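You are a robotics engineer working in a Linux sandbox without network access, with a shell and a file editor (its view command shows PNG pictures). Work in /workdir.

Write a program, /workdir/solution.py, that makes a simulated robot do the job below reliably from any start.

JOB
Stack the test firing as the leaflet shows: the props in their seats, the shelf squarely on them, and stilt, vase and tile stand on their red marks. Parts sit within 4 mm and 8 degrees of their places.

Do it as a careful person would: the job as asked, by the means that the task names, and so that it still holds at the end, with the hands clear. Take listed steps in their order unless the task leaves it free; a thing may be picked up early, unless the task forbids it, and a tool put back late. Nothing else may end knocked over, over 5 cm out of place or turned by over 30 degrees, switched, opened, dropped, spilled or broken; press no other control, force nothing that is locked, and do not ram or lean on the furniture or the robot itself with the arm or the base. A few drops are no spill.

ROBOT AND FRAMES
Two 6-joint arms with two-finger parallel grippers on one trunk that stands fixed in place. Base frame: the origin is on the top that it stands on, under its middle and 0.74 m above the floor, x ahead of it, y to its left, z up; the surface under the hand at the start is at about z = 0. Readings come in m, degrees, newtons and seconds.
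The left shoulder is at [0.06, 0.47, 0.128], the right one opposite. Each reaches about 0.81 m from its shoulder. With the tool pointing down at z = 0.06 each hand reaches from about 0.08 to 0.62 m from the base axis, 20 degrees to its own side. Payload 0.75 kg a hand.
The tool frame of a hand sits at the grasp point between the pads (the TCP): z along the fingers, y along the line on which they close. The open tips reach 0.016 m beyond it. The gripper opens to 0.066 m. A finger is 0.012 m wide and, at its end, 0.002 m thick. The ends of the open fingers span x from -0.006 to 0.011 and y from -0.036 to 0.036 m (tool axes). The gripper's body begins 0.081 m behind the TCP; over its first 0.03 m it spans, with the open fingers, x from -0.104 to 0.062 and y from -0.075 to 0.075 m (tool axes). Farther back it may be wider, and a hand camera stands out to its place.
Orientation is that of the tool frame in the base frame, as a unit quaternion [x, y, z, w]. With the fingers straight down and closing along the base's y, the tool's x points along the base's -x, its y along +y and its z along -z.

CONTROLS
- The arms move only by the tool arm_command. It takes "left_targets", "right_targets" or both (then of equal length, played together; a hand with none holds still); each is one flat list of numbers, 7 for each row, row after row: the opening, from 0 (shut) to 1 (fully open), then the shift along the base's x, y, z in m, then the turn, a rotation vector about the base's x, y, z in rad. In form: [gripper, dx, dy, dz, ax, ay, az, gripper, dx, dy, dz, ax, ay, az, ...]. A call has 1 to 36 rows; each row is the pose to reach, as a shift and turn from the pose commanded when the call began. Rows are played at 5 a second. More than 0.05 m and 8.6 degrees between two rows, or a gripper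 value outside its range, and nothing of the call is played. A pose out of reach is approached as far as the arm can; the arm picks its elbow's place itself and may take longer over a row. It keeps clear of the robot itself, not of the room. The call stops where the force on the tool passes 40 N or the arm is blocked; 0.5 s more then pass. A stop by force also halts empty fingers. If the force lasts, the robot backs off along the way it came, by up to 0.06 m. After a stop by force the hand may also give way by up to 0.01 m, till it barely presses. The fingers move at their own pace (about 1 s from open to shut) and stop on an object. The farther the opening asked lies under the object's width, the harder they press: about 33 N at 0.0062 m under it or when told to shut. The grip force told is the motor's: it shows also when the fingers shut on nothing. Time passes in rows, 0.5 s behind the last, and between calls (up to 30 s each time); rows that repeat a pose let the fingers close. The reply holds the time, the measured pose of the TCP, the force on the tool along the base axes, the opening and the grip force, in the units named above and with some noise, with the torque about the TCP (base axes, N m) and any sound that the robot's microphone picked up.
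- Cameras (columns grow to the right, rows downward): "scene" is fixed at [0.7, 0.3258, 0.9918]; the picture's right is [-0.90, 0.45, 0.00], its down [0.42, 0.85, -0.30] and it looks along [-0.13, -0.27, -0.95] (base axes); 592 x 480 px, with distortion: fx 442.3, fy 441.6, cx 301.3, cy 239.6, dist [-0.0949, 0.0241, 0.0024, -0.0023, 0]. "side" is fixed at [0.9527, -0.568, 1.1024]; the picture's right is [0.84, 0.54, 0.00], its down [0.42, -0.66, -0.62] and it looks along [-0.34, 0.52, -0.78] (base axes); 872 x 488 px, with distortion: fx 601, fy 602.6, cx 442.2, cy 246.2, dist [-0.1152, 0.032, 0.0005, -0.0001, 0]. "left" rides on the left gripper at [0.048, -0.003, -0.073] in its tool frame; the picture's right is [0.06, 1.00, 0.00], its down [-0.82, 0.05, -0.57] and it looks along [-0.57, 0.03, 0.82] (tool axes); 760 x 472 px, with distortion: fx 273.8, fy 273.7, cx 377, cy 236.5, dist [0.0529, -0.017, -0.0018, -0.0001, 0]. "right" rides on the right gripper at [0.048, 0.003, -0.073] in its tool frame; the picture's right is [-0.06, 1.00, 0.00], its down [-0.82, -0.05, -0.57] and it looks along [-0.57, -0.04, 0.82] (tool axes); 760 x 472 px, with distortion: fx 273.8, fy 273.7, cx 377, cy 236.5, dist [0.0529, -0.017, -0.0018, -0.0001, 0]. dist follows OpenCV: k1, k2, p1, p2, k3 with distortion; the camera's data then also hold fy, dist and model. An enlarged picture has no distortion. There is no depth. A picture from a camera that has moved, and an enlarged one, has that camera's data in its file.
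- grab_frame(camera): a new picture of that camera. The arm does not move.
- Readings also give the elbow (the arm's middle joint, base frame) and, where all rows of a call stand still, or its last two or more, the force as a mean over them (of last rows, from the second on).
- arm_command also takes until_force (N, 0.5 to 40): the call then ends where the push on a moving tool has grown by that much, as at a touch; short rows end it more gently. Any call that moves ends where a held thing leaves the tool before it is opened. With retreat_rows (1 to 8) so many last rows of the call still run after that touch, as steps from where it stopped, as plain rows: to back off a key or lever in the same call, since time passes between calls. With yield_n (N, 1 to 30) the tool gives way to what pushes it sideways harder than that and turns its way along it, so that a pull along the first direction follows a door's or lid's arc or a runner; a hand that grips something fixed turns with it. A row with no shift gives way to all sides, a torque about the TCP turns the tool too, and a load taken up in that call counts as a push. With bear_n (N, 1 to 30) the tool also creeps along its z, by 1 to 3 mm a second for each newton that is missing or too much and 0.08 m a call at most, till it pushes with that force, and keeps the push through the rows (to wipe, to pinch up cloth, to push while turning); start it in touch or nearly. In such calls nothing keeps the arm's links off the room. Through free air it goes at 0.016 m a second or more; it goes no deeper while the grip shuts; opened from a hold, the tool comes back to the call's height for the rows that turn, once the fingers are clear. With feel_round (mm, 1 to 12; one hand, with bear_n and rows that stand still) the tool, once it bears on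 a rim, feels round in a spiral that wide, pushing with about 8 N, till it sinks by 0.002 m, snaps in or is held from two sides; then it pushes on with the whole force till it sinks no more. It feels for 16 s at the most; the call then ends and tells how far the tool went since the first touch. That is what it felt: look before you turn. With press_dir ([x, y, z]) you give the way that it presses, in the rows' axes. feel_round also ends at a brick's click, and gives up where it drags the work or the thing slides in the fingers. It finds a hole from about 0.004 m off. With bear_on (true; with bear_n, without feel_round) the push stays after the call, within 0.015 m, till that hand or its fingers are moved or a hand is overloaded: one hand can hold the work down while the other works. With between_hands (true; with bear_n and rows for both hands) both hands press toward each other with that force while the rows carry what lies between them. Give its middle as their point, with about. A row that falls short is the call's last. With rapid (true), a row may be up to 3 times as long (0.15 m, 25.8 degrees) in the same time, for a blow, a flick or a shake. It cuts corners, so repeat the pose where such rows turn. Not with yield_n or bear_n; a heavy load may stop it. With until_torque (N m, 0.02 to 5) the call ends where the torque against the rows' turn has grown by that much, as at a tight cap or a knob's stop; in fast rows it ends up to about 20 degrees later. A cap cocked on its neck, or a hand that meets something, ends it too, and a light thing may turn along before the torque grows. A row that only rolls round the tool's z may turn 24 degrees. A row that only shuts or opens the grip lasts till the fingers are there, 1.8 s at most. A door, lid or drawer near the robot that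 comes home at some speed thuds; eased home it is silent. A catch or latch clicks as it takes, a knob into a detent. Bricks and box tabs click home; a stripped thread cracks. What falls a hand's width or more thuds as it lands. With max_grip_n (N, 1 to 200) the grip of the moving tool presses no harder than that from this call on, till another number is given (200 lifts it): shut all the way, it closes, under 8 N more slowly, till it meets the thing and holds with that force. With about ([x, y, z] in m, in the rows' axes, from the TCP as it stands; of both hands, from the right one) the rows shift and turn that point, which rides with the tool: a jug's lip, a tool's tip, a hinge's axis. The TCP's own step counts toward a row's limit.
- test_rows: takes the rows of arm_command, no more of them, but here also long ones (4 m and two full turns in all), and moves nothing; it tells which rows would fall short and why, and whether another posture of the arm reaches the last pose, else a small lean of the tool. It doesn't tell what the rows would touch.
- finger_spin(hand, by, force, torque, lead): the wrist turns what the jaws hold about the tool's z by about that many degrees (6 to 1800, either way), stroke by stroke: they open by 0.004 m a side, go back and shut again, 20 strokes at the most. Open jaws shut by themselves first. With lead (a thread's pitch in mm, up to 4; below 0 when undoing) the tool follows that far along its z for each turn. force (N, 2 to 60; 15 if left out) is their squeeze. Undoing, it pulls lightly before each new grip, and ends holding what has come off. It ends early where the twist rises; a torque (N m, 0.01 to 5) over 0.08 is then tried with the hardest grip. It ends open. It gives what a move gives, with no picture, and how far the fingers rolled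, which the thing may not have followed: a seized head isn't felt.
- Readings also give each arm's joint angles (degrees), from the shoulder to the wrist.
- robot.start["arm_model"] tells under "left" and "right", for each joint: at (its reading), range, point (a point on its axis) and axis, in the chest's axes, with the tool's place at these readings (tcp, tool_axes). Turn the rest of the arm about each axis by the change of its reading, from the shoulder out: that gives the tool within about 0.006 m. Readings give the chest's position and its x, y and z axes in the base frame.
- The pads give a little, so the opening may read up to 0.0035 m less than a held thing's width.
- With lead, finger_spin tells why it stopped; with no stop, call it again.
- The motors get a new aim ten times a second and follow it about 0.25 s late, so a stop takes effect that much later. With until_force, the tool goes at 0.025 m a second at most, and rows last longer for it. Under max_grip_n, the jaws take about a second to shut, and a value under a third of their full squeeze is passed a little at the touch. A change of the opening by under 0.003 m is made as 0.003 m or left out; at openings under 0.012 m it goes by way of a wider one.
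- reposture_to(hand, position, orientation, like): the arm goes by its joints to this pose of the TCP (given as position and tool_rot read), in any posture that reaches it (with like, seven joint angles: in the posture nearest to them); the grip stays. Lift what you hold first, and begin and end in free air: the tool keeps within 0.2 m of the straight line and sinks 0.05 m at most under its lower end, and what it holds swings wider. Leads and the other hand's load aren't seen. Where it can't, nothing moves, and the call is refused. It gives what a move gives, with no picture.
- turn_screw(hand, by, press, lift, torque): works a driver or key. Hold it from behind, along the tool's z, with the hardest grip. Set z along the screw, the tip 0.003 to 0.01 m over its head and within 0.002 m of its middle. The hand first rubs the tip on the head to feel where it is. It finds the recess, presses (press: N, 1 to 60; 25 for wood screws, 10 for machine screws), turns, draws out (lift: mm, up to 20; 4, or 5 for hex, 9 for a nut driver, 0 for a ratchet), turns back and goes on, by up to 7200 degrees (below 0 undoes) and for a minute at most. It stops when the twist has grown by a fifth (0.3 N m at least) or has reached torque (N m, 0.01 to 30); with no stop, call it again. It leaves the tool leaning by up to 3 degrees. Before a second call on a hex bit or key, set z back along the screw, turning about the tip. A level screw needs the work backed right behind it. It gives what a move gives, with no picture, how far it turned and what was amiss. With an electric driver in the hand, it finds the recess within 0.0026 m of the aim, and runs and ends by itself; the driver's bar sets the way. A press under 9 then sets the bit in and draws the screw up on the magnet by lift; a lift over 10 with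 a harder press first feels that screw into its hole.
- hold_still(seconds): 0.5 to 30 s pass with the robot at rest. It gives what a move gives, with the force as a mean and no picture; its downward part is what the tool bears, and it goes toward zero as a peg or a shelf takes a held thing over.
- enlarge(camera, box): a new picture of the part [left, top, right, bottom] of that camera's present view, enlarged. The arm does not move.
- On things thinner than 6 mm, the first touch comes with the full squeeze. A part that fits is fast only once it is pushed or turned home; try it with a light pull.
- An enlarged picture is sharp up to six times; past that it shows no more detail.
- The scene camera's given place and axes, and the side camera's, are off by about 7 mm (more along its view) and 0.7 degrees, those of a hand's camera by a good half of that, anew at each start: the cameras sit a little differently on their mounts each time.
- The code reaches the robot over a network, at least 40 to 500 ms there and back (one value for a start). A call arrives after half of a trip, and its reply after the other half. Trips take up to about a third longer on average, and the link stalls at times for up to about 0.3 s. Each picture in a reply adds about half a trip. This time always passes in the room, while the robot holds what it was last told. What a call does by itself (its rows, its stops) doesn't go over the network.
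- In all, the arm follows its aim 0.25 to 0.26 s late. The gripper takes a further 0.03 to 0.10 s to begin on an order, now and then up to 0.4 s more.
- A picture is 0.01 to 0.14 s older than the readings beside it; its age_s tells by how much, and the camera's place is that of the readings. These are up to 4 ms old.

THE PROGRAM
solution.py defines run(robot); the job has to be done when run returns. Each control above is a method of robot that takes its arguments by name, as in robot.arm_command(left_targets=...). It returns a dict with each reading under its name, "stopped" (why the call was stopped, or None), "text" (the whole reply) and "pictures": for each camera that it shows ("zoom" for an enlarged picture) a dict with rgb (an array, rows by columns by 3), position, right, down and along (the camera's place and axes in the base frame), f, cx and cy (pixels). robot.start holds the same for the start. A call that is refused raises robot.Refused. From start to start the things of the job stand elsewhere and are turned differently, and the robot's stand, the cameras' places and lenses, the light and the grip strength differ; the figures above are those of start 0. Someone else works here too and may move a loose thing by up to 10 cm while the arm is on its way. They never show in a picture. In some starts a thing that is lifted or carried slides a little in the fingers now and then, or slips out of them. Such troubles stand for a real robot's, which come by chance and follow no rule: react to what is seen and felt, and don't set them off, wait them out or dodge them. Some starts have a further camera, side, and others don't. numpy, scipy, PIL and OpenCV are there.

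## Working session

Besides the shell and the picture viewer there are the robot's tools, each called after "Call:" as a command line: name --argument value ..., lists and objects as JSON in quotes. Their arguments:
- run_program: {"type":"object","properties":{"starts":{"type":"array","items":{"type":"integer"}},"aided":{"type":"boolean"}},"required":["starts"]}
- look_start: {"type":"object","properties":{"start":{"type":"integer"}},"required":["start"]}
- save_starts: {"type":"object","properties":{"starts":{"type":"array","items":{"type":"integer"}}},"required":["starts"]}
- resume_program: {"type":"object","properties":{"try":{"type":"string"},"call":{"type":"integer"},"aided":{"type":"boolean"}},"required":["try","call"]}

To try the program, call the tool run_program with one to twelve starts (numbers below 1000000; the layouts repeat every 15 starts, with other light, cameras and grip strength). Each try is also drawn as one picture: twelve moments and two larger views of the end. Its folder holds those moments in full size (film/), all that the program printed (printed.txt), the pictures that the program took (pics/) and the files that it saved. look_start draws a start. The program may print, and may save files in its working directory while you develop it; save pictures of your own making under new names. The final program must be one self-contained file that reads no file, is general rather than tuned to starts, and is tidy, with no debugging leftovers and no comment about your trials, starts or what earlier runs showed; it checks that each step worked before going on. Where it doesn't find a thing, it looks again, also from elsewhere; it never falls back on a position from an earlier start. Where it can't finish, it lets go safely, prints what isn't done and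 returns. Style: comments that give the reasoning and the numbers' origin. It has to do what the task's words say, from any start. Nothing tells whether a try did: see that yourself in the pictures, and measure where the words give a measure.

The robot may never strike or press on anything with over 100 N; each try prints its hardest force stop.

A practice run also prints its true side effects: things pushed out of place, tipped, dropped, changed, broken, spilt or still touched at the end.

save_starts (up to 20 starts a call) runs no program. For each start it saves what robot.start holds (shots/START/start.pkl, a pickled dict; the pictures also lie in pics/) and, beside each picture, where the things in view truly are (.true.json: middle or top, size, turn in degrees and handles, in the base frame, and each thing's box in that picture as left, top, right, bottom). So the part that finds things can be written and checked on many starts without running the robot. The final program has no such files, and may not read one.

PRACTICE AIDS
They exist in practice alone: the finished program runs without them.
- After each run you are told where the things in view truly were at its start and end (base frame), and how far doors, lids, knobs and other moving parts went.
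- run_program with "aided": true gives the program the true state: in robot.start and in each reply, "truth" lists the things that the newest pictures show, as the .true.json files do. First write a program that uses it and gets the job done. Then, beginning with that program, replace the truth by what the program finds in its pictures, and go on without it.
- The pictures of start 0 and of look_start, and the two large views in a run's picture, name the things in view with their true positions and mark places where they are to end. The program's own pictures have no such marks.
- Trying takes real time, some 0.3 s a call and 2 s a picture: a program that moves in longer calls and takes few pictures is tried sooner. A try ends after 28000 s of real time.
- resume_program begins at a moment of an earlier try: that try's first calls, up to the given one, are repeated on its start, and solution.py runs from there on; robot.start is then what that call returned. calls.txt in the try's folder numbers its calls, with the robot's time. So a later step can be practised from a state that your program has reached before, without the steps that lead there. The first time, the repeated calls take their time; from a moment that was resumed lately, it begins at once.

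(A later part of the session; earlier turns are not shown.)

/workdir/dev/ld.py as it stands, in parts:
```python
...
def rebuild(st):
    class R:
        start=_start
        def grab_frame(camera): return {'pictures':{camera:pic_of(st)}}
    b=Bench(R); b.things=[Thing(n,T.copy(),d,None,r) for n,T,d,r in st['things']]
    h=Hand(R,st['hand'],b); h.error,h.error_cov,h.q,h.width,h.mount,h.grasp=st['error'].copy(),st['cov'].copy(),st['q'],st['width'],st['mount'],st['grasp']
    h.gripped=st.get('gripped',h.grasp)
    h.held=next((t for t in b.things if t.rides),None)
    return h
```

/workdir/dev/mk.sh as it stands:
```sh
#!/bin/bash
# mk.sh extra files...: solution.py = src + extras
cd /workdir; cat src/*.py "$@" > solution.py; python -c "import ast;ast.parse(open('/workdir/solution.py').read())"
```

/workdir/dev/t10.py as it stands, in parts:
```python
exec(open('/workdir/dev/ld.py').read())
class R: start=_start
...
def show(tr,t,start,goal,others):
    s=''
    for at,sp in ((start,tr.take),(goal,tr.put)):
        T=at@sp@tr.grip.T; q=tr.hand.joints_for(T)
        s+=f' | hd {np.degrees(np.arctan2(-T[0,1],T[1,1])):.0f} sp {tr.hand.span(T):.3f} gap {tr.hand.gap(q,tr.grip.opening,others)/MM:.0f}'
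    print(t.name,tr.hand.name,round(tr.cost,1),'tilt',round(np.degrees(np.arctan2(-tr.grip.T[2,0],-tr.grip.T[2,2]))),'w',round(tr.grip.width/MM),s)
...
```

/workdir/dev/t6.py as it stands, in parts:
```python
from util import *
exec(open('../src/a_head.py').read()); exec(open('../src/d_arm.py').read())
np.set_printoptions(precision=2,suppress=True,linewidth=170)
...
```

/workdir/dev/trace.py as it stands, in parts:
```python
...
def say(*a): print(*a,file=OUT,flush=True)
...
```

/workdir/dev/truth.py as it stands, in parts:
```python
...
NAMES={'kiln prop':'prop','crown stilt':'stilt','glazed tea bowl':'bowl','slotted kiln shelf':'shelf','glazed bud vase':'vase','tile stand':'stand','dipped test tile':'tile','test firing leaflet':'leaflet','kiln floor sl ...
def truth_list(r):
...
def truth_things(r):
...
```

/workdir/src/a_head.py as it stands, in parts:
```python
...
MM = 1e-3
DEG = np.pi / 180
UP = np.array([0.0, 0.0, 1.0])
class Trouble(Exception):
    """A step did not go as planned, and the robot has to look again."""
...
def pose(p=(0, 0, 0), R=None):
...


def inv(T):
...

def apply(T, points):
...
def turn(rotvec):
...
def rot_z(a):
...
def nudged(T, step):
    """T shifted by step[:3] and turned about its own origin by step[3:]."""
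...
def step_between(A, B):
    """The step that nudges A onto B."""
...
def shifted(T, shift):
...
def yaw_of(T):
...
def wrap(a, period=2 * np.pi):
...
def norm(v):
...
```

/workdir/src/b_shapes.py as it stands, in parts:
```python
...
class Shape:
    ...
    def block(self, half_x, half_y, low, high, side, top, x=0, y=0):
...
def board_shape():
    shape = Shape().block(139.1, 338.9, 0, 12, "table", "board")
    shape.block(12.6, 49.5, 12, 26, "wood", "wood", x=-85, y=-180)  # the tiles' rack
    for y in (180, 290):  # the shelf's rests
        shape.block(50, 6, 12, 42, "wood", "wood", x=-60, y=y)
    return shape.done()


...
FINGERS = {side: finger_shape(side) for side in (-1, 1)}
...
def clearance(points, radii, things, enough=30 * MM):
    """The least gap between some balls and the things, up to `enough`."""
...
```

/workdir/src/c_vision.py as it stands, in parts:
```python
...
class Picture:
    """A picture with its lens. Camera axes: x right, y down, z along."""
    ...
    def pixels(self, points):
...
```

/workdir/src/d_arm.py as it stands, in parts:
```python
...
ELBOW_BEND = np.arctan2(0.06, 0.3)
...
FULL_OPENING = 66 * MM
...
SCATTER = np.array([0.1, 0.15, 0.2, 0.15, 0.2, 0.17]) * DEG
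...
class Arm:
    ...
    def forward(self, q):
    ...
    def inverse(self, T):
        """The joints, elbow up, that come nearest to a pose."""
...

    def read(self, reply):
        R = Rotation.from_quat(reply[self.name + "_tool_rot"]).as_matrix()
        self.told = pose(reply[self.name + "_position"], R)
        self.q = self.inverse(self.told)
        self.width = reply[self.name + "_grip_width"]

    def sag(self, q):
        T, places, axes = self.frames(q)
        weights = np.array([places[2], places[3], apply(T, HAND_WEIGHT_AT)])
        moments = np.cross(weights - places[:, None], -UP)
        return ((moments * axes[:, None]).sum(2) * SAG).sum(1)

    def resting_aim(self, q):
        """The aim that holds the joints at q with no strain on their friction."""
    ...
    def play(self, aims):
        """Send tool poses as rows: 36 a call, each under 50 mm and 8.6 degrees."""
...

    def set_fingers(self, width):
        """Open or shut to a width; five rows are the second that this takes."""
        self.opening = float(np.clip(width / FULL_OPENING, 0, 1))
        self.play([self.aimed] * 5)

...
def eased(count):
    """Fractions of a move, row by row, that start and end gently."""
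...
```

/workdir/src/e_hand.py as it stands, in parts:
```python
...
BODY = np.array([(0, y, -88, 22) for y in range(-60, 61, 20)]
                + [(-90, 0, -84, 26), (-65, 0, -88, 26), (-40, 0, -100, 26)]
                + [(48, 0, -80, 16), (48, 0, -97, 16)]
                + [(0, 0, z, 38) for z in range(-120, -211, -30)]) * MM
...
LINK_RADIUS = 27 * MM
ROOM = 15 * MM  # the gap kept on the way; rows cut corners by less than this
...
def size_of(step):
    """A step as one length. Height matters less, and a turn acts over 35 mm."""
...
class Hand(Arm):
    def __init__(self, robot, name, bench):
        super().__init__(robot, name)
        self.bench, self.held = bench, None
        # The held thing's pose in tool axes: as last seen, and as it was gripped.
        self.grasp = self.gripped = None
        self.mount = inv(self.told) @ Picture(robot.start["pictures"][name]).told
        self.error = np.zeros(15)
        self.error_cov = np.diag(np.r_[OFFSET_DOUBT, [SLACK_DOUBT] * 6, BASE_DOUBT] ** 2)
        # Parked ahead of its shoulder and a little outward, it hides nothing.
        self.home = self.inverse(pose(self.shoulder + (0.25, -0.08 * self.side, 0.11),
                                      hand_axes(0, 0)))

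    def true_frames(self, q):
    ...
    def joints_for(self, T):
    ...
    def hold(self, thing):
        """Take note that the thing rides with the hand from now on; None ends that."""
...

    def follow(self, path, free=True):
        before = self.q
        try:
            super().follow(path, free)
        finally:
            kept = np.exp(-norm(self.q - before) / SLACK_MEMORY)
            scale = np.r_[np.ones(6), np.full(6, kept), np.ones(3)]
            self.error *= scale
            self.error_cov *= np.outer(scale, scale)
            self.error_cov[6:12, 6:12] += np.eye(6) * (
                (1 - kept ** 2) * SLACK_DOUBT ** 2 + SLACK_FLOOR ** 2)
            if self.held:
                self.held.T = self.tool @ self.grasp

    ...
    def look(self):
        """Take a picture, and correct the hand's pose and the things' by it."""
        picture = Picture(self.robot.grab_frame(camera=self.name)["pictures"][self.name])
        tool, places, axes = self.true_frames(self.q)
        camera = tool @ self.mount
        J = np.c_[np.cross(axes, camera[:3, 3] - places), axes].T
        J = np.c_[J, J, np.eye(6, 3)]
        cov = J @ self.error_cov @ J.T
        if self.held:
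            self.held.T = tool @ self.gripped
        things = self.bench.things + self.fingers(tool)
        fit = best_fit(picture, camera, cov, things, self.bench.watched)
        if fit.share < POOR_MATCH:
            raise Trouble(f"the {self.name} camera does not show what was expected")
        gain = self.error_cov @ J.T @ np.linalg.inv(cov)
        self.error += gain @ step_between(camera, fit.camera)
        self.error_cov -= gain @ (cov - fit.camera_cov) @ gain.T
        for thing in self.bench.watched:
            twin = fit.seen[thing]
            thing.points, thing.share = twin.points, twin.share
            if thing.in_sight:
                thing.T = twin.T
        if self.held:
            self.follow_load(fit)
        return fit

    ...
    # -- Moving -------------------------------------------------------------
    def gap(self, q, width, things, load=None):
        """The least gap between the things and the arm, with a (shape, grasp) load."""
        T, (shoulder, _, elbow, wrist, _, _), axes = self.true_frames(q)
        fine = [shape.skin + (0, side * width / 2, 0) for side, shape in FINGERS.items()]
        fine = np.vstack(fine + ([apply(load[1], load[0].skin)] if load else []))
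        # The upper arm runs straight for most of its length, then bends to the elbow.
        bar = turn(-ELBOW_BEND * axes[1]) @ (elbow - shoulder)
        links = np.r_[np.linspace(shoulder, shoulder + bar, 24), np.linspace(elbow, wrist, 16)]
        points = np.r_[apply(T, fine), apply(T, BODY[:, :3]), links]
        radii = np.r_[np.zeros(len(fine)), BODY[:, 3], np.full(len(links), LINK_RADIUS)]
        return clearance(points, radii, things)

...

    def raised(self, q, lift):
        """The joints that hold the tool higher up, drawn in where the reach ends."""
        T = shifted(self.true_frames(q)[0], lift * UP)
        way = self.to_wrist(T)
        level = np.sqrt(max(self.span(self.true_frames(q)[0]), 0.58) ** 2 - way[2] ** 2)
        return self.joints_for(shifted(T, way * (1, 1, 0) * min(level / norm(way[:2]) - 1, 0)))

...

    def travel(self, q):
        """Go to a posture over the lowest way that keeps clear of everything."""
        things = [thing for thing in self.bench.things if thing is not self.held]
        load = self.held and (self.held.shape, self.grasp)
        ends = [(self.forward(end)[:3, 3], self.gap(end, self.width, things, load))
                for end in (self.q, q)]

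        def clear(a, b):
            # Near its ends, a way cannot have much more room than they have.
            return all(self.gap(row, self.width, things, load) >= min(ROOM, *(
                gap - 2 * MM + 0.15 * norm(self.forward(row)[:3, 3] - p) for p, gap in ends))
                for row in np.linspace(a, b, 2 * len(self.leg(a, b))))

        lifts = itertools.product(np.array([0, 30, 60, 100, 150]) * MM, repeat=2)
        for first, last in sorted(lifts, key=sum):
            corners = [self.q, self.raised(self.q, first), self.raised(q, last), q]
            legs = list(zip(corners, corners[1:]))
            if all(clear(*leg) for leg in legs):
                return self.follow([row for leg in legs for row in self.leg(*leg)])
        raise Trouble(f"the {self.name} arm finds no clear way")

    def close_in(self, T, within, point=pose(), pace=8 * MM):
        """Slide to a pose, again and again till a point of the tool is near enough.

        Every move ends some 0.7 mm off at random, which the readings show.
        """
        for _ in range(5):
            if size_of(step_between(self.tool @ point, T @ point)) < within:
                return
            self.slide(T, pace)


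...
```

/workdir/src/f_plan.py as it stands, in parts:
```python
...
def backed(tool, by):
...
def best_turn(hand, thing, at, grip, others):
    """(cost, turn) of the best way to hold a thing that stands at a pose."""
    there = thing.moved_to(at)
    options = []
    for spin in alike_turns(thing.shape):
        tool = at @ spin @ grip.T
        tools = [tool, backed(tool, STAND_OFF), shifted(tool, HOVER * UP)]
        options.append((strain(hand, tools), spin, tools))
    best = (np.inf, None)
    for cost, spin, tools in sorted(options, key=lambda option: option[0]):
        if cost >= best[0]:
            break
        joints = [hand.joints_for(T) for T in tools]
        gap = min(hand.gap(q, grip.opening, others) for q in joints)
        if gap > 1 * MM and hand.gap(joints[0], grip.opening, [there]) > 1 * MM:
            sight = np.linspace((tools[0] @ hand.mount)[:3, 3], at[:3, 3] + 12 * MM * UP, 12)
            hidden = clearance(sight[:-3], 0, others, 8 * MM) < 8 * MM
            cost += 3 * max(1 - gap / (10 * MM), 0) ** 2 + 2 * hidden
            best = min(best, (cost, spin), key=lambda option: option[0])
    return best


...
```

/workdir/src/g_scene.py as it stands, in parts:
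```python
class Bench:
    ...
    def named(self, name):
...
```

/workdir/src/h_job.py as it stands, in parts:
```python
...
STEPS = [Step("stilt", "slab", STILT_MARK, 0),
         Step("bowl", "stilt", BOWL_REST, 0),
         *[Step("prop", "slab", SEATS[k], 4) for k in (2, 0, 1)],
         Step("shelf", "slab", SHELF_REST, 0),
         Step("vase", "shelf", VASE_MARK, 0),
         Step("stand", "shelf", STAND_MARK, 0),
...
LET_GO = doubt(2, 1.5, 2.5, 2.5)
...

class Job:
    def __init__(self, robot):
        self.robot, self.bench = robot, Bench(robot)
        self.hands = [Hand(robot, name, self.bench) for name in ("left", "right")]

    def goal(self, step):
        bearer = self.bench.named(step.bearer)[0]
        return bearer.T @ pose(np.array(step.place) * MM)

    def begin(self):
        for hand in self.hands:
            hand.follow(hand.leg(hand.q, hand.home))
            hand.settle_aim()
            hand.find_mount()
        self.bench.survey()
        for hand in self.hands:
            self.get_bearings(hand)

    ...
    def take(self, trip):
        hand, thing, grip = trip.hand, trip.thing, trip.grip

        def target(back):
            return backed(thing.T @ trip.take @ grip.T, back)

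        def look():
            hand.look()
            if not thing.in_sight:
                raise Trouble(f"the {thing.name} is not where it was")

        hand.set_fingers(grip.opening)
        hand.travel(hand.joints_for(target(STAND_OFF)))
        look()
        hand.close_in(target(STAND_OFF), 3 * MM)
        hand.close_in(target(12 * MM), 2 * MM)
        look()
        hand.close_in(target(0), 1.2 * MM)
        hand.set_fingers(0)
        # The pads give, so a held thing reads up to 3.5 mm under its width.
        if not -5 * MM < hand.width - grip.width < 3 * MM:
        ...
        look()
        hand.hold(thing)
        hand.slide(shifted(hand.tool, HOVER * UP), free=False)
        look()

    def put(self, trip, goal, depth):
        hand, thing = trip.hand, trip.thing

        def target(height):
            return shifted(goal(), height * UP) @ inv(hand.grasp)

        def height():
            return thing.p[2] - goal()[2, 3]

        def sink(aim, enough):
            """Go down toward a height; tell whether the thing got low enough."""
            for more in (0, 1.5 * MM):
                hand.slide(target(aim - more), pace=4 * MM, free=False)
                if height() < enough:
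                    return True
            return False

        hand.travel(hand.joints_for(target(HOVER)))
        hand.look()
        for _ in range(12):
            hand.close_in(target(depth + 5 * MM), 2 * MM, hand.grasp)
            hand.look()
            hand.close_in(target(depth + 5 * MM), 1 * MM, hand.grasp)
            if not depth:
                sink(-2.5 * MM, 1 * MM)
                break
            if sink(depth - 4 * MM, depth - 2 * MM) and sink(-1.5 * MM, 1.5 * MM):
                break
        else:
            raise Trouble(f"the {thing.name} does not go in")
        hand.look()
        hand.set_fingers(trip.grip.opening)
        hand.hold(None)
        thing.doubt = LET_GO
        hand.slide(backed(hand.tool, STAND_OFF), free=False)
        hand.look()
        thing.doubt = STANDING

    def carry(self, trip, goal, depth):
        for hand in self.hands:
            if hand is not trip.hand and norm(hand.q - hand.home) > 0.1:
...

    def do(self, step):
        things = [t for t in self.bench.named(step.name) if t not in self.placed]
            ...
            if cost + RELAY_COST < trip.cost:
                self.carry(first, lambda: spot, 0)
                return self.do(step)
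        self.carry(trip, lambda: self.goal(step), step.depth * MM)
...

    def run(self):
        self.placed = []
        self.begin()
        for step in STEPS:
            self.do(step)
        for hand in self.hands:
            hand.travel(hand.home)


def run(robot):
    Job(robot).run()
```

View /workdir/v/a.png

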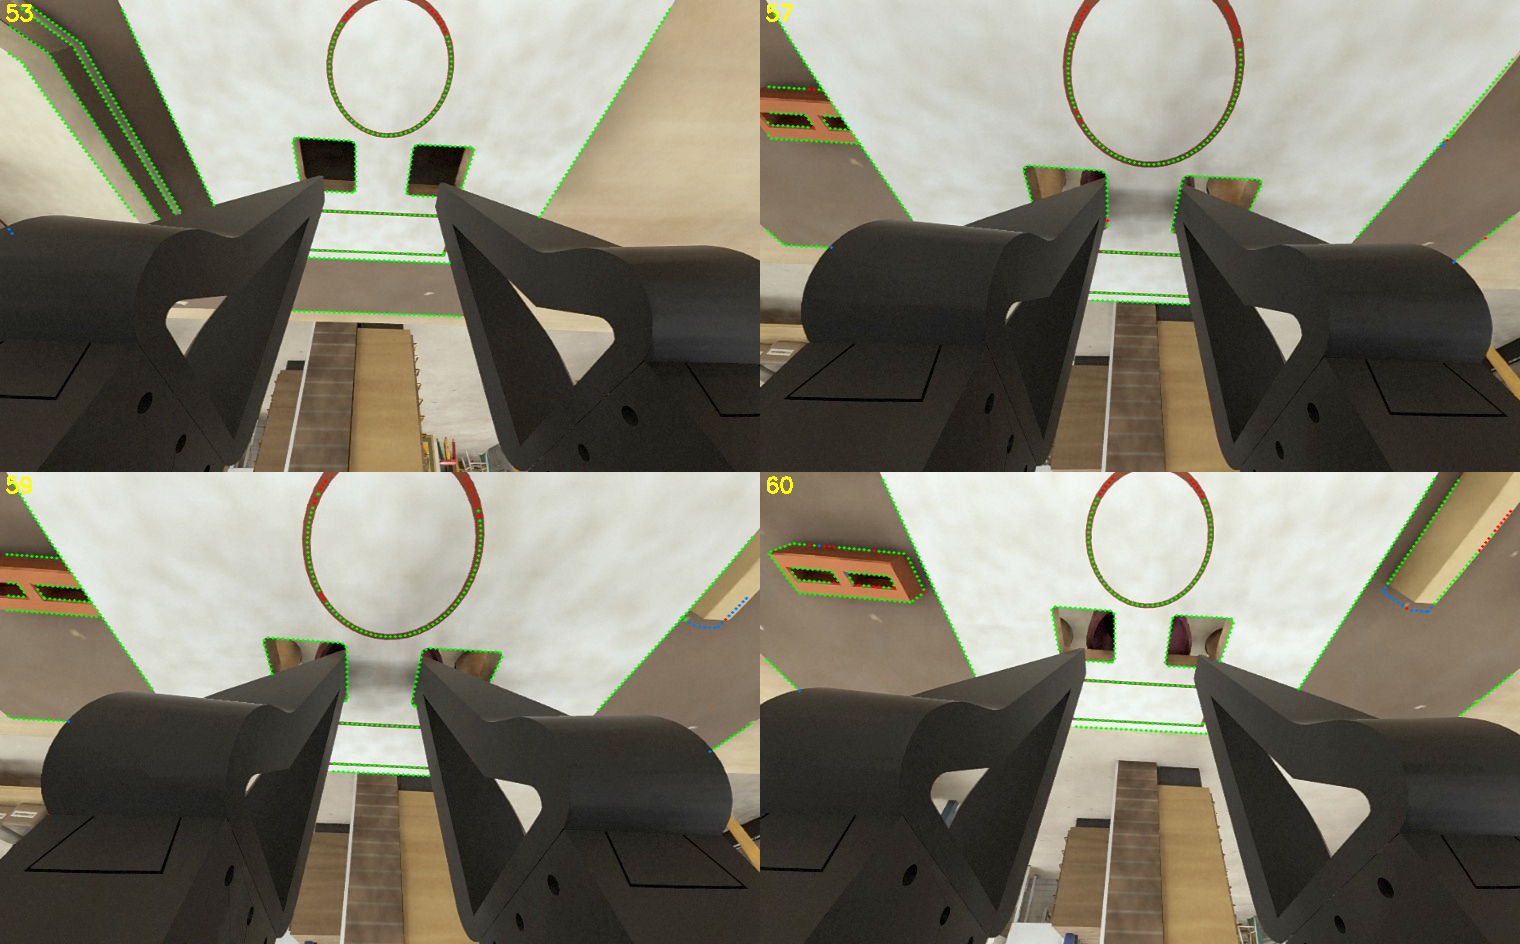

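```bash
cd /workdir && cat > dev/ed.py <<'EOF'
def sub(path,a,b):
    s=open(path).read(); assert s.count(a)==1,(path,a[:60],s.count(a)); open(path,'w').write(s.replace(a,b))
def between(path,a,b,new):
    s=open(path).read(); assert s.count(a)==1,(path,a[:60],s.count(a)); i=s.index(a); j=s.index(b,i+1) if b else len(s); open(path,'w').write(s[:i]+new+s[j:])
EOF
python - <<'EOF'
exec(open('/workdir/dev/ed.py').read())
sub('src/b_shapes.py','shape.block(50, 6, 12, 42, "wood", "wood", x=-60, y=y)','shape.block(47.5, 6, 12, 42, "wood", "wood", x=-62.5, y=y)')
between('src/d_arm.py','    def read(self, reply):','    def sag(self','''    def read(self, reply):
        R = Rotation.from_quat(reply[self.name + "_tool_rot"]).as_matrix()
        self.told = pose(reply[self.name + "_position"], R)
        self.width = reply[self.name + "_grip_width"]

    @property
    def q(self):
        return self.inverse(self.told)

''')
between('src/d_arm.py','    def follow(self, path, free=True):','    def set_fingers','''    def follow(self, legs, free=True):
        """Follow legs of joint readings, one a row. `free` says that nothing is touched.

        A joint moves only once its aim leads by the friction band. Two more rows
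        at the end let it catch up.
        """
        start, aims = self.q, []
        travel = np.abs(legs[-1][-1] - start).max()
        for leg in legs:
            lead, start = np.clip((leg[-1] - start) / (0.3 * DEG), -1, 1), leg[-1]
            aims += [self.forward(self.resting_aim(q) + lead * self.give[:, 1]) for q in leg]
        self.play(aims + [aims[-1]] * 2)
        # The miss at the end tells sag and friction, by a Kalman step for each joint.
        miss = self.q - start
        self.give_cov[:, 0, 0] += (0.04 * DEG + 0.003 * travel) ** 2
        for j in np.flatnonzero((np.abs(lead) > 0.9) & free):
            row = np.array([1, -lead[j]])
            gain = self.give_cov[j] @ row / (row @ self.give_cov[j] @ row + SCATTER[j] ** 2)
            self.give[j] += gain * miss[j]
            self.give_cov[j] -= np.outer(gain, row @ self.give_cov[j])

''')
f='src/e_hand.py'
sub(f,'''        self.mount = inv(self.told) @ Picture(robot.start["pictures"][name]).told
''','''        self.mount = self.told_mount = inv(self.told) @ Picture(robot.start["pictures"][name]).told
''')
sub(f,'''    def follow(self, path, free=True):
        before = self.q
        try:
            super().follow(path, free)''','''    def follow(self, legs, free=True):
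        before = self.q
        try:
            super().follow(legs, free)''')
sub(f,'''        tool, places, axes = self.true_frames(self.q)
        camera = tool @ self.mount
''','''        self.told = picture.told @ inv(self.told_mount)  # the joints creep at rest
        tool, places, axes = self.true_frames(self.q)
        camera = tool @ self.mount
''')
between(f,'    def gap(self, q, width','    def raised(self','''    def gaps(self, q, width, things, load=None):
        """The least gaps to the things: of the fingers with a (shape, grasp) load,
        and of the rest of the arm."""
        T, (shoulder, _, elbow, wrist, _, _), axes = self.true_frames(q)
        fine = [shape.skin + (0, side * width / 2, 0) for side, shape in FINGERS.items()]
        fine = np.vstack(fine + ([apply(load[1], load[0].skin)] if load else []))
        # The upper arm runs straight for most of its length, then bends to the elbow.
        bar = turn(-ELBOW_BEND * axes[1]) @ (elbow - shoulder)
        links = np.r_[np.linspace(shoulder, shoulder + bar, 24), np.linspace(elbow, wrist, 16)]
        radii = np.r_[BODY[:, 3], np.full(len(links), LINK_RADIUS)]
        return np.array([clearance(apply(T, fine), 0, things),
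                         clearance(np.r_[apply(T, BODY[:, :3]), links], radii, things)])

    def slide(self, T, pace=8 * MM, free=True):
        """Go straight to a pose nearby. Four rows or more end truest."""
        start, step = self.tool, step_between(self.tool, T)
        count = max(int(1.6 * max(norm(step[:3]) / pace, norm(step[3:]) / (3 * DEG))) + 2, 4)
        self.follow([[self.joints_for(nudged(start, step * f)) for f in eased(count)]], free)

''')
between(f,'    def travel(self, q):','    def close_in(self','''    def ways(self, q):
        """Postures to pass on the way to q: ever higher ones, then detours at random."""
        lifts = itertools.product(np.array([0, 30, 60, 100, 150]) * MM, repeat=2)
        for first, last in sorted(lifts, key=sum):
            yield [self.raised(self.q, first), self.raised(q, last)]
        chance = np.random.default_rng(0)
        for _ in range(150):
            a, b = (self.raised(end, chance.uniform(0, 80 * MM)) for end in (self.q, q))
            via = self.raised(a + (b - a) * chance.uniform(0, 1, 6), chance.uniform(0, 120 * MM))
            yield [a, via, b]

    def travel(self, q):
        """Go to a posture by the first way that keeps clear of everything."""
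        things = [thing for thing in self.bench.things if thing is not self.held]
        load = self.held and (self.held.shape, self.grasp)
        ends = [(self.forward(end)[:3, 3], self.gaps(end, self.width, things, load))
                for end in (self.q, q)]

        def clear(row):
            # Near its ends, a way cannot have much more room than they have.
            room = [gaps - 2 * MM + 0.15 * norm(self.forward(row)[:3, 3] - p) for p, gaps in ends]
            room = np.minimum(np.min(room, 0), ROOM)
            return (self.gaps(row, self.width, things, load) >= room).all()

        for way in self.ways(q):
            pairs = list(zip([self.q, *way], [*way, q]))
            if all(clear(row) for a, b in pairs
                   for row in np.linspace(a, b, 2 * len(self.leg(a, b)))):
                return self.follow([self.leg(a, b) for a, b in pairs if norm(b - a) > 1e-3] or [[q]])
        raise Trouble(f"the {self.name} arm finds no clear way")

''')
f='src/f_plan.py'
between(f,'        gap = min(hand.gap(q','            best = min(best, (cost, spin)','''        gaps = np.min([hand.gaps(q, grip.opening, others) for q in joints], 0)
        if min(*gaps, *hand.gaps(joints[0], grip.opening, [there])) > 1 * MM:
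            sight = np.linspace((tools[0] @ hand.mount)[:3, 3], at[:3, 3] + 12 * MM * UP, 12)
            hidden = clearance(sight[:-3], 0, others, 8 * MM) < 8 * MM
            cost += 3 * (np.maximum(1 - gaps / AMPLE_GAPS, 0) ** 2).sum() + 2 * hidden
''')
sub(f,'TILTS = ','AMPLE_GAPS = np.array([8, 14]) * MM  # for the fingers, and for the arm that no camera sees\nTILTS = ')
sub('src/h_job.py','hand.follow(hand.leg(hand.q, hand.home))','hand.follow([hand.leg(hand.q, hand.home)])')
sub('dev/t10.py','gap {tr.hand.gap(q,tr.grip.opening,others)/MM:.0f}','gaps {(tr.hand.gaps(q,tr.grip.opening,others)/MM).round()}')
sub('dev/ld.py','''h.error,h.error_cov,h.q,h.width''','''h.error,h.error_cov,h.told,h.width''')
sub('dev/ld.py',"st['cov'].copy(),st['q'],","st['cov'].copy(),h.forward(st['q']),")
EOF
python dev/t10.py 14 0 10
```

```text
--- 14
stilt left 3.6 tilt -10 w 42  | hd 120 sp 0.506 gaps [ 2. 25.] | hd 120 sp 0.525 gaps [ 2. 10.]
bowl left 0.1 tilt -10 w 57  | hd -0 sp 0.547 gaps [19. 30.] | hd 110 sp 0.536 gaps [24. 13.]
prop NONE 0.4
  relay 0.4 [0.38 0.01 0.04] 5.2
prop right 0.2 tilt -20 w 25  | hd -120 sp 0.562 gaps [17. 30.] | hd 180 sp 0.562 gaps [30. 20.]
prop left 0.2 tilt -20 w 25  | hd 90 sp 0.521 gaps [30. 20.] | hd 50 sp 0.554 gaps [28. 21.]
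prop right 0.4 tilt 30 w 25  | hd -0 sp 0.503 gaps [17. 30.] | hd 60 sp 0.563 gaps [11. 30.]
prop right 0.4 tilt 30 w 25  | hd -0 sp 0.474 gaps [30. 30.] | hd 50 sp 0.564 gaps [12. 30.]
shelf left 0.0 tilt 10 w 24  | hd -0 sp 0.362 gaps [24. 30.] | hd -0 sp 0.544 gaps [10. 14.]
vase right 0.8 tilt 40 w 53  | hd -0 sp 0.338 gaps [13. 30.] | hd 40 sp 0.556 gaps [14. 30.]
stand right 3.7 tilt 50 w 26  | hd 90 sp 0.440 gaps [ 4. 19.] | hd 90 sp 0.584 gaps [ 4. 29.]
green tile right 4.5 tilt 70 w 7  | hd 90 sp 0.344 gaps [21. 15.] | hd 90 sp 0.569 gaps [17. 15.]
blue tile right 1.8 tilt 60 w 7  | hd 90 sp 0.387 gaps [21. 25.] | hd 90 sp 0.566 gaps [17. 30.]
--- 0
stilt left 2.3 tilt 0 w 42  | hd -60 sp 0.540 gaps [ 3. 30.] | hd 180 sp 0.560 gaps [ 3. 30.]
bowl left 0.0 tilt -10 w 57  | hd -0 sp 0.547 gaps [19. 30.] | hd 70 sp 0.555 gaps [24. 30.]
prop left 1.4 tilt 50 w 25  | hd -40 sp 0.577 gaps [27. 23.] | hd -120 sp 0.536 gaps [30. 30.]
  relay 0.2 [0.38 0.01 0.04] 1.4
prop right 0.2 tilt -20 w 25  | hd -120 sp 0.562 gaps [17. 30.] | hd 180 sp 0.562 gaps [30. 26.]
prop left 0.0 tilt -10 w 25  | hd 70 sp 0.560 gaps [30. 30.] | hd 50 sp 0.552 gaps [28. 30.]
prop right 0.4 tilt 30 w 25  | hd -0 sp 0.503 gaps [17. 30.] | hd 60 sp 0.563 gaps [11. 30.]
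prop right 0.4 tilt 30 w 25  | hd -0 sp 0.474 gaps [30. 30.] | hd 50 sp 0.564 gaps [12. 30.]
shelf left 0.0 tilt 10 w 24  | hd -0 sp 0.362 gaps [24. 30.] | hd -0 sp 0.544 gaps [10. 30.]
vase right 0.8 tilt 40 w 53  | hd -0 sp 0.338 gaps [13. 30.] | hd 40 sp 0.556 gaps [14. 30.]
stand right 3.7 tilt 50 w 26  | hd 90 sp 0.440 gaps [ 4. 19.] | hd 90 sp 0.584 gaps [ 4. 29.]
green tile left 3.0 tilt 30 w 7  | hd -90 sp 0.584 gaps [21. 18.] | hd -90 sp 0.530 gaps [17. 30.]
blue tile right 1.8 tilt 60 w 7  | hd 90 sp 0.387 gaps [21. 25.] | hd 90 sp 0.566 gaps [17. 30.]
--- 10
stilt left 4.1 tilt 20 w 42  | hd -45 sp 0.517 gaps [ 2. 30.] | hd -45 sp 0.564 gaps [ 2. 30.]
bowl left 0.3 tilt -20 w 57  | hd 60 sp 0.552 gaps [19. 30.] | hd 110 sp 0.570 gaps [24. 30.]
prop right 1.0 tilt -30 w 25  | hd 140 sp 0.546 gaps [25. 24.] | hd -110 sp 0.583 gaps [16. 16.]
prop right 0.0 tilt -10 w 25  | hd 90 sp 0.555 gaps [30. 30.] | hd -170 sp 0.561 gaps [30. 30.]
prop right 0.1 tilt -10 w 25  | hd 60 sp 0.555 gaps [30. 30.] | hd -110 sp 0.565 gaps [17. 30.]
shelf left 0.7 tilt 30 w 24  | hd -0 sp 0.356 gaps [22. 30.] | hd -0 sp 0.576 gaps [ 9. 14.]
vase right 0.2 tilt -20 w 53  | hd -0 sp 0.446 gaps [15. 30.] | hd -170 sp 0.557 gaps [15. 30.]
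stand right 1.9 tilt -30 w 26  | hd -90 sp 0.432 gaps [ 4. 21.] | hd -90 sp 0.572 gaps [ 4. 25.]
green tile right 0.9 tilt 40 w 7  | hd 90 sp 0.342 gaps [21. 30.] | hd 90 sp 0.569 gaps [17. 30.]
blue tile right 0.6 tilt -30 w 7  | hd -90 sp 0.383 gaps [21. 30.] | hd -90 sp 0.569 gaps [17. 30.]
```

```bash
cd /workdir && python - <<'EOF'
exec(open('/workdir/dev/ed.py').read())
f='src/h_job.py'
between(f,'    def put(self, trip, goal, depth):','    def do(self, step):','''    def put(self, trip, goal, depth):
        hand, thing = trip.hand, trip.thing

        def target(height):
            return shifted(goal(), height * UP) @ inv(hand.grasp)

        def height():
            return thing.p[2] - goal()[2, 3]

        def look():
            hand.look()
            if hand.width < trip.grip.width - 5 * MM:
                raise Trouble(f"the {thing.name} has slipped out")

        def sink(aim, enough):
            """Go down toward a height; tell whether the thing got low enough."""
            for more in (0, 1.5 * MM):
                hand.slide(target(aim - more), pace=4 * MM, free=False)
                if height() < enough:
                    return True
            return False

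        hand.travel(hand.joints_for(target(HOVER)))
        look()
        for _ in range(15):
            hand.slide(target(depth + 7 * MM))
            look()
            if size_of(step_between(thing.T, goal()) * (1, 1, 0, 1, 1, 1)) > 1.5 * MM:
                hand.slide(target(depth + 15 * MM))
            elif not depth:
                sink(-2.5 * MM, 1 * MM)
                break
            elif sink(depth - 4 * MM, depth - 2 * MM):
                if depth > 5 * MM:
                    sink(1.5 * MM, 4.5 * MM)
                else:
                    sink(-1.5 * MM, 1.5 * MM)
                break
            else:
                hand.slide(target(depth + 15 * MM), free=False)
        else:
            raise Trouble(f"the {thing.name} does not go in")
        look()
        hand.set_fingers(trip.grip.opening)
        hand.hold(None)
        thing.T, thing.doubt = rested(thing, goal()), LET_GO
        hand.slide(backed(hand.tool, STAND_OFF), free=False)
        hand.look()
        thing.T, thing.doubt = rested(thing, goal()), STANDING
        hand.look()

    def carry(self, trip, goal, depth):
        self.take(trip)
        self.put(trip, lambda: goal() @ trip.put @ inv(trip.take), depth)
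        trip.thing.T = rested(trip.thing, goal())

    def park(self):
        for hand in self.hands:
            if hand.held:
                hand.set_fingers(FULL_OPENING)
                hand.hold(None)
            if norm(hand.q - hand.home) > 0.1:
                hand.travel(hand.home)

''')
between(f,'    def run(self):','def run(robot)','''    def run(self):
        self.placed, troubles = [], 0
        self.begin()
        while len(self.placed) < len(STEPS) and troubles < 4:
            try:
                self.do(STEPS[len(self.placed)])
            except Trouble as trouble:
                print(trouble)
                troubles += 1
            self.park()
            self.bench.survey()


''')
sub(f,'''class Job:''','''def rested(thing, goal):
    """The thing's pose, level at the goal's height and turned like it, if it looks the same."""
    off = wrap(yaw_of(thing.T) - yaw_of(goal), thing.shape.period) if thing.shape.period else 0
    return pose((*thing.p[:2], goal[2, 3]), rot_z(yaw_of(goal) + off))


class Job:''')
sub(f,'''                self.carry(first, lambda: spot, 0)
                return self.do(step)''','''                return self.carry(first, lambda: spot, 0)''')
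sub(f,'''        hand.hold(thing)
        hand.slide(shifted(hand.tool, HOVER * UP), free=False)
        look()''','''        hand.hold(thing)
        hand.slide(shifted(hand.tool, HOVER * UP), free=False)
        look()
        if hand.width < grip.width - 5 * MM:
            raise Trouble(f"the {thing.name} has slipped out")''')
EOF
cat > dev/aid.py <<'EOF'
SCENES=[]
def _pack(p): return {**p,'rgb':cv2.imencode('.jpg',p['rgb'][...,::-1],[1,95])[1]}
def _survey(b):
    r=b.robot.grab_frame(camera='scene'); rec=dict(pic=_pack(r['pictures']['scene']),truth=truth_list(r),zooms=[])
    if not b.things: b.things[:]=truth_things(r)
    rec['things']=[(t.name,t.T.copy()) for t in b.things]
    pic=Picture(r['pictures']['scene']); board=b.named('board')[0]
    for y in (-0.2,0,0.2):
        u,v=pic.pixels(apply(inv(pic.told),board.p+(0,y,0.03))); u=int(np.clip(u-99,0,592-198)); v=int(np.clip(v-80,0,480-160))
        rec['zooms'].append(_pack(b.robot.enlarge(camera='scene',box=[u,v,u+198,v+160])['pictures']['zoom']))
    SCENES.append(rec); pickle.dump(SCENES,open('scenes.pkl','wb'))
    free=[t for t in b.things if t.name not in('table','board','leaflet','slab')]; moved=[]
    for x in rec['truth']:
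        c=[t for t in free if t.name.split()[-1]==NAMES[x['name']]]
        if not c: continue
        t=min(c,key=lambda t:norm(t.middle-x['centre']))
        if norm(t.middle-x['centre'])<0.004 and x['tilt']<10: free.remove(t)
        else: moved.append(x)
    for x in moved:
        c=[t for t in free if t.name.split()[-1]==NAMES[x['name']]]
        t=min(c,key=lambda t:norm(t.middle-x['centre'])); free.remove(t)
        print('SURVEY moved',t.name,t.middle/MM,'->',np.array(x['centre'])/MM,'yaw',x['yaw'],'tilt',x['tilt']); say('SURVEY moved',t.name)
        if x['tilt']>10: raise SystemError('lying')
        t.T=pose((*x['centre'][:2],x['foot_top_z'][0]),rot_z((x['yaw']-90)*DEG)); t.doubt=STANDING
    if free: print('SURVEY unseen',[t.name for t in free if t.name not in('stilt','bowl','prop')] or '') if any(t.name not in('stilt','bowl','prop') for t in free) else None
Bench.survey=_survey
EOF
dev/mk.sh dev/truth.py dev/aid.py dev/trace.py
```

```text
(no output)
```

Call:
run_program --starts '[14,1,2,3,4,5]' --aided true

```text
start 14: the program ran to its end; ended at 18 s after 7 calls; force stops 0; side effects: none; picture: runs/027_start14/film.png
truly, at the start (base frame, m): kiln prop middle [0.54, -0.205, 0.044], turned 90.0 degrees; kiln prop middle [0.528, -0.143, 0.044], turned 90.0 degrees; kiln prop middle [0.54, -0.081, 0.044], turned 90.0 degrees; crown stilt middle [0.54, 0.25, 0.019], turned 90.0 degrees; glazed tea bowl middle [0.54, 0.345, 0.03], turned 90.0 degrees; slotted kiln shelf middle [0.4, 0.325, 0.047], turned 90.0 degrees; glazed bud vase middle [0.385, -0.2, 0.047], turned 90.0 degrees; tile stand middle [0.457, -0.11, 0.021], turned 90.0 degrees; dipped test tile middle [0.37, -0.06, 0.042], turned 90.0 degrees; dipped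 test tile middle [0.37, -0.12, 0.042], turned 90.0 degrees; test firing leaflet middle [0.193, 0.155, 0.133], turned 88.0 degrees; kiln floor slab middle [0.435, 0.09, 0.027], turned 90.0 degrees; kiln ware board middle [0.455, 0.09, 0.021], turned 90.0 degrees
truly, at the end (base frame, m): kiln prop middle [0.54, -0.205, 0.044], turned 90.0 degrees; kiln prop middle [0.528, -0.143, 0.044], turned 90.0 degrees; kiln prop middle [0.54, -0.081, 0.044], turned 90.0 degrees; crown stilt middle [0.54, 0.25, 0.019], turned 90.0 degrees; glazed tea bowl middle [0.54, 0.345, 0.03], turned 90.0 degrees; slotted kiln shelf middle [0.4, 0.325, 0.047], turned 90.0 degrees; glazed bud vase middle [0.385, -0.2, 0.047], turned 90.0 degrees; tile stand middle [0.457, -0.11, 0.021], turned 90.0 degrees; dipped test tile middle [0.37, -0.06, 0.042], turned 90.0 degrees; dipped test tile middle [0.37, -0.12, 0.042], turned 90.0 degrees; test firing leaflet middle [0.193, 0.155, 0.133], turned 88.0 degrees
Traceback (most recent call last):
  File "solution.py", line 1342, in run
    Job(robot).run()
    ~~~~~~~~~~~~~~^^
  File "solution.py", line 1330, in run
    self.begin()
    ~~~~~~~~~~^^
  File "solution.py", line 1208, in begin
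    self.bench.survey()
    ~~~~~~~~~~~~~~~~~^^
  File "solution.py", line 1363, in _survey
    pic=Picture(r['pictures']['scene']); board=b.named('board')[0]
                                               ~~~~~~~~~~~~~~~~^^^
IndexError: list index out of range
looks 0 real 8 cpu 2

start 1: the program ran to its end; ended at 20 s after 7 calls; force stops 0; side effects: none; picture: runs/027_start1/film.png
truly, at the start (base frame, m): kiln prop middle [0.54, -0.205, 0.044], turned 90.0 degrees; kiln prop middle [0.528, -0.143, 0.044], turned 90.0 degrees; kiln prop middle [0.54, -0.081, 0.044], turned 90.0 degrees; crown stilt middle [0.54, 0.25, 0.019], turned 90.0 degrees; glazed tea bowl middle [0.54, 0.345, 0.03], turned 90.0 degrees; slotted kiln shelf middle [0.4, 0.325, 0.047], turned 90.0 degrees; glazed bud vase middle [0.385, -0.2, 0.047], turned 90.0 degrees; tile stand middle [0.457, -0.11, 0.021], turned 90.0 degrees; dipped test tile middle [0.37, -0.06, 0.042], turned 90.0 degrees; dipped test tile middle [0.37, -0.12, 0.042], turned 90.0 degrees; test firing leaflet middle [0.19, 0.134, 0.133], turned 88.0 degrees; kiln floor slab middle [0.435, 0.09, 0.027], turned 90.0 degrees; kiln ware board middle [0.455, 0.09, 0.021], turned 90.0 degrees
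truly, at the end (base frame, m): kiln prop middle [0.54, -0.205, 0.044], turned 90.0 degrees; kiln prop middle [0.528, -0.143, 0.044], turned 90.0 degrees; kiln prop middle [0.54, -0.081, 0.044], turned 90.0 degrees; crown stilt middle [0.54, 0.25, 0.019], turned 90.0 degrees; glazed tea bowl middle [0.54, 0.345, 0.03], turned 90.0 degrees; slotted kiln shelf middle [0.4, 0.325, 0.047], turned 90.0 degrees; glazed bud vase middle [0.385, -0.2, 0.047], turned 90.0 degrees; tile stand middle [0.457, -0.11, 0.021], turned 90.0 degrees; dipped test tile middle [0.37, -0.06, 0.042], turned 90.0 degrees; dipped test tile middle [0.37, -0.12, 0.042], turned 90.0 degrees
Traceback (most recent call last):
  File "solution.py", line 1342, in run
    Job(robot).run()
    ~~~~~~~~~~~~~~^^
  File "solution.py", line 1330, in run
    self.begin()
    ~~~~~~~~~~^^
  File "solution.py", line 1208, in begin
    self.bench.survey()
    ~~~~~~~~~~~~~~~~~^^
  File "solution.py", line 1363, in _survey
    pic=Picture(r['pictures']['scene']); board=b.named('board')[0]
                                               ~~~~~~~~~~~~~~~~^^^
IndexError: list index out of range
looks 0 real 9 cpu 1

start 2: the program ran to its end; ended at 19 s after 7 calls; force stops 0; side effects: none; picture: runs/027_start2/film.png
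truly, at the start (base frame, m): kiln prop middle [0.54, -0.205, 0.044], turned 90.0 degrees; kiln prop middle [0.528, -0.143, 0.044], turned 90.0 degrees; kiln prop middle [0.54, -0.081, 0.044], turned 90.0 degrees; crown stilt middle [0.54, 0.25, 0.019], turned 90.0 degrees; glazed tea bowl middle [0.54, 0.345, 0.03], turned 90.0 degrees; slotted kiln shelf middle [0.4, 0.325, 0.047], turned 90.0 degrees; glazed bud vase middle [0.385, -0.2, 0.047], turned 90.0 degrees; tile stand middle [0.457, -0.11, 0.021], turned 90.0 degrees; dipped test tile middle [0.37, -0.06, 0.042], turned 90.0 degrees; dipped test tile middle [0.37, -0.12, 0.042], turned 90.0 degrees; test firing leaflet middle [0.167, 0.078, 0.133], turned 93.0 degrees; kiln floor slab middle [0.435, 0.09, 0.027], turned 90.0 degrees; kiln ware board middle [0.455, 0.09, 0.021], turned 90.0 degrees
truly, at the end (base frame, m): kiln prop middle [0.54, -0.205, 0.044], turned 90.0 degrees; kiln prop middle [0.528, -0.143, 0.044], turned 90.0 degrees; kiln prop middle [0.54, -0.081, 0.044], turned 90.0 degrees; crown stilt middle [0.54, 0.25, 0.019], turned 90.0 degrees; glazed tea bowl middle [0.54, 0.345, 0.03], turned 90.0 degrees; slotted kiln shelf middle [0.4, 0.325, 0.047], turned 90.0 degrees; glazed bud vase middle [0.385, -0.2, 0.047], turned 90.0 degrees; tile stand middle [0.457, -0.11, 0.021], turned 90.0 degrees; dipped test tile middle [0.37, -0.06, 0.042], turned 90.0 degrees; dipped test tile middle [0.37, -0.12, 0.042], turned 90.0 degrees
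Traceback (most recent call last):
  File "solution.py", line 1342, in run
    Job(robot).run()
    ~~~~~~~~~~~~~~^^
  File "solution.py", line 1330, in run
    self.begin()
    ~~~~~~~~~~^^
  File "solution.py", line 1208, in begin
    self.bench.survey()
    ~~~~~~~~~~~~~~~~~^^
  File "solution.py", line 1363, in _survey
    pic=Picture(r['pictures']['scene']); board=b.named('board')[0]
                                               ~~~~~~~~~~~~~~~~^^^
IndexError: list index out of range
looks 0 real 9 cpu 1

start 3: the program ran to its end; ended at 21 s after 8 calls; force stops 0; side effects: none; picture: runs/027_start3/film.png
truly, at the start (base frame, m): kiln prop middle [0.54, -0.205, 0.044], turned 90.0 degrees; kiln prop middle [0.528, -0.143, 0.044], turned 90.0 degrees; kiln prop middle [0.54, -0.081, 0.044], turned 90.0 degrees; crown stilt middle [0.54, 0.25, 0.019], turned 90.0 degrees; glazed tea bowl middle [0.54, 0.345, 0.03], turned 90.0 degrees; slotted kiln shelf middle [0.4, 0.325, 0.047], turned 90.0 degrees; glazed bud vase middle [0.385, -0.2, 0.047], turned 90.0 degrees; tile stand middle [0.457, -0.11, 0.021], turned 90.0 degrees; dipped test tile middle [0.37, -0.06, 0.042], turned 90.0 degrees; dipped test tile middle [0.37, -0.12, 0.042], turned 90.0 degrees; test firing leaflet middle [0.167, 0.009, 0.133], turned 89.0 degrees; kiln floor slab middle [0.435, 0.09, 0.027], turned 90.0 degrees; kiln ware board middle [0.455, 0.09, 0.021], turned 90.0 degrees
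truly, at the end (base frame, m): kiln prop middle [0.54, -0.205, 0.044], turned 90.0 degrees; kiln prop middle [0.528, -0.143, 0.044], turned 90.0 degrees; kiln prop middle [0.54, -0.081, 0.044], turned 90.0 degrees; crown stilt middle [0.54, 0.25, 0.019], turned 90.0 degrees; glazed tea bowl middle [0.54, 0.345, 0.03], turned 90.0 degrees; slotted kiln shelf middle [0.4, 0.325, 0.047], turned 90.0 degrees; glazed bud vase middle [0.385, -0.2, 0.047], turned 90.0 degrees; tile stand middle [0.457, -0.11, 0.021], turned 90.0 degrees; dipped test tile middle [0.37, -0.06, 0.042], turned 90.0 degrees; dipped test tile middle [0.37, -0.12, 0.042], turned 90.0 degrees
Traceback (most recent call last):
  File "solution.py", line 1342, in run
    Job(robot).run()
    ~~~~~~~~~~~~~~^^
  File "solution.py", line 1330, in run
    self.begin()
    ~~~~~~~~~~^^
  File "solution.py", line 1208, in begin
    self.bench.survey()
    ~~~~~~~~~~~~~~~~~^^
  File "solution.py", line 1363, in _survey
    pic=Picture(r['pictures']['scene']); board=b.named('board')[0]
                                               ~~~~~~~~~~~~~~~~^^^
IndexError: list index out of range
looks 0 real 10 cpu 1

start 4: the program ran to its end; ended at 20 s after 8 calls; force stops 0; side effects: none; picture: runs/027_start4/film.png
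truly, at the start (base frame, m): kiln prop middle [0.54, -0.205, 0.044], turned 90.0 degrees; kiln prop middle [0.528, -0.143, 0.044], turned 90.0 degrees; kiln prop middle [0.54, -0.081, 0.044], turned 90.0 degrees; crown stilt middle [0.54, 0.25, 0.019], turned 90.0 degrees; glazed tea bowl middle [0.54, 0.345, 0.03], turned 90.0 degrees; slotted kiln shelf middle [0.4, 0.325, 0.047], turned 90.0 degrees; glazed bud vase middle [0.385, -0.2, 0.047], turned 90.0 degrees; tile stand middle [0.457, -0.11, 0.021], turned 90.0 degrees; dipped test tile middle [0.37, -0.06, 0.042], turned 90.0 degrees; dipped test tile middle [0.37, -0.12, 0.042], turned 90.0 degrees; test firing leaflet middle [0.181, 0.018, 0.133], turned 94.0 degrees; kiln floor slab middle [0.435, 0.09, 0.027], turned 90.0 degrees; kiln ware board middle [0.455, 0.09, 0.021], turned 90.0 degrees
truly, at the end (base frame, m): kiln prop middle [0.54, -0.205, 0.044], turned 90.0 degrees; kiln prop middle [0.528, -0.143, 0.044], turned 90.0 degrees; kiln prop middle [0.54, -0.081, 0.044], turned 90.0 degrees; crown stilt middle [0.54, 0.25, 0.019], turned 90.0 degrees; glazed tea bowl middle [0.54, 0.345, 0.03], turned 90.0 degrees; slotted kiln shelf middle [0.4, 0.325, 0.047], turned 90.0 degrees; glazed bud vase middle [0.385, -0.2, 0.047], turned 90.0 degrees; tile stand middle [0.457, -0.11, 0.021], turned 90.0 degrees; dipped test tile middle [0.37, -0.06, 0.042], turned 90.0 degrees; dipped test tile middle [0.37, -0.12, 0.042], turned 90.0 degrees
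Traceback (most recent call last):
  File "solution.py", line 1342, in run
    Job(robot).run()
    ~~~~~~~~~~~~~~^^
  File "solution.py", line 1330, in run
    self.begin()
    ~~~~~~~~~~^^
  File "solution.py", line 1208, in begin
    self.bench.survey()
    ~~~~~~~~~~~~~~~~~^^
  File "solution.py", line 1363, in _survey
    pic=Picture(r['pictures']['scene']); board=b.named('board')[0]
                                               ~~~~~~~~~~~~~~~~^^^
IndexError: list index out of range
looks 0 real 9 cpu 1

start 5: the program ran to its end; ended at 18 s after 7 calls; force stops 0; side effects: none; picture: runs/027_start5/film.png
truly, at the start (base frame, m): kiln prop middle [0.54, -0.205, 0.044], turned 90.0 degrees; kiln prop middle [0.528, -0.143, 0.044], turned 90.0 degrees; kiln prop middle [0.54, -0.081, 0.044], turned 90.0 degrees; crown stilt middle [0.54, 0.25, 0.019], turned 90.0 degrees; glazed tea bowl middle [0.54, 0.345, 0.03], turned 90.0 degrees; slotted kiln shelf middle [0.4, 0.325, 0.047], turned 90.0 degrees; glazed bud vase middle [0.385, -0.2, 0.047], turned 90.0 degrees; tile stand middle [0.457, -0.11, 0.021], turned 90.0 degrees; dipped test tile middle [0.37, -0.06, 0.042], turned 90.0 degrees; dipped test tile middle [0.37, -0.12, 0.042], turned 90.0 degrees; test firing leaflet middle [0.168, 0.058, 0.133], turned 87.0 degrees; kiln floor slab middle [0.435, 0.09, 0.027], turned 90.0 degrees; kiln ware board middle [0.455, 0.09, 0.021], turned 90.0 degrees
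truly, at the end (base frame, m): kiln prop middle [0.54, -0.205, 0.044], turned 90.0 degrees; kiln prop middle [0.528, -0.143, 0.044], turned 90.0 degrees; kiln prop middle [0.54, -0.081, 0.044], turned 90.0 degrees; crown stilt middle [0.54, 0.25, 0.019], turned 90.0 degrees; glazed tea bowl middle [0.54, 0.345, 0.03], turned 90.0 degrees; slotted kiln shelf middle [0.4, 0.325, 0.047], turned 90.0 degrees; glazed bud vase middle [0.385, -0.2, 0.047], turned 90.0 degrees; tile stand middle [0.457, -0.11, 0.021], turned 90.0 degrees; dipped test tile middle [0.37, -0.06, 0.042], turned 90.0 degrees; dipped test tile middle [0.37, -0.12, 0.042], turned 90.0 degrees
Traceback (most recent call last):
  File "solution.py", line 1342, in run
    Job(robot).run()
    ~~~~~~~~~~~~~~^^
  File "solution.py", line 1330, in run
    self.begin()
    ~~~~~~~~~~^^
  File "solution.py", line 1208, in begin
    self.bench.survey()
    ~~~~~~~~~~~~~~~~~^^
  File "solution.py", line 1363, in _survey
    pic=Picture(r['pictures']['scene']); board=b.named('board')[0]
                                               ~~~~~~~~~~~~~~~~^^^
IndexError: list index out of range
looks 0 real 8 cpu 2
```

```bash
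cd /workdir && sed -i 's/b.things\[:\]=truth_things(r)/b.things[:]=truth_things(b.robot.start)/' dev/aid.py && rm -rf runs/027* && dev/mk.sh dev/truth.py dev/aid.py dev/trace.py
```

```text
(no output)
```

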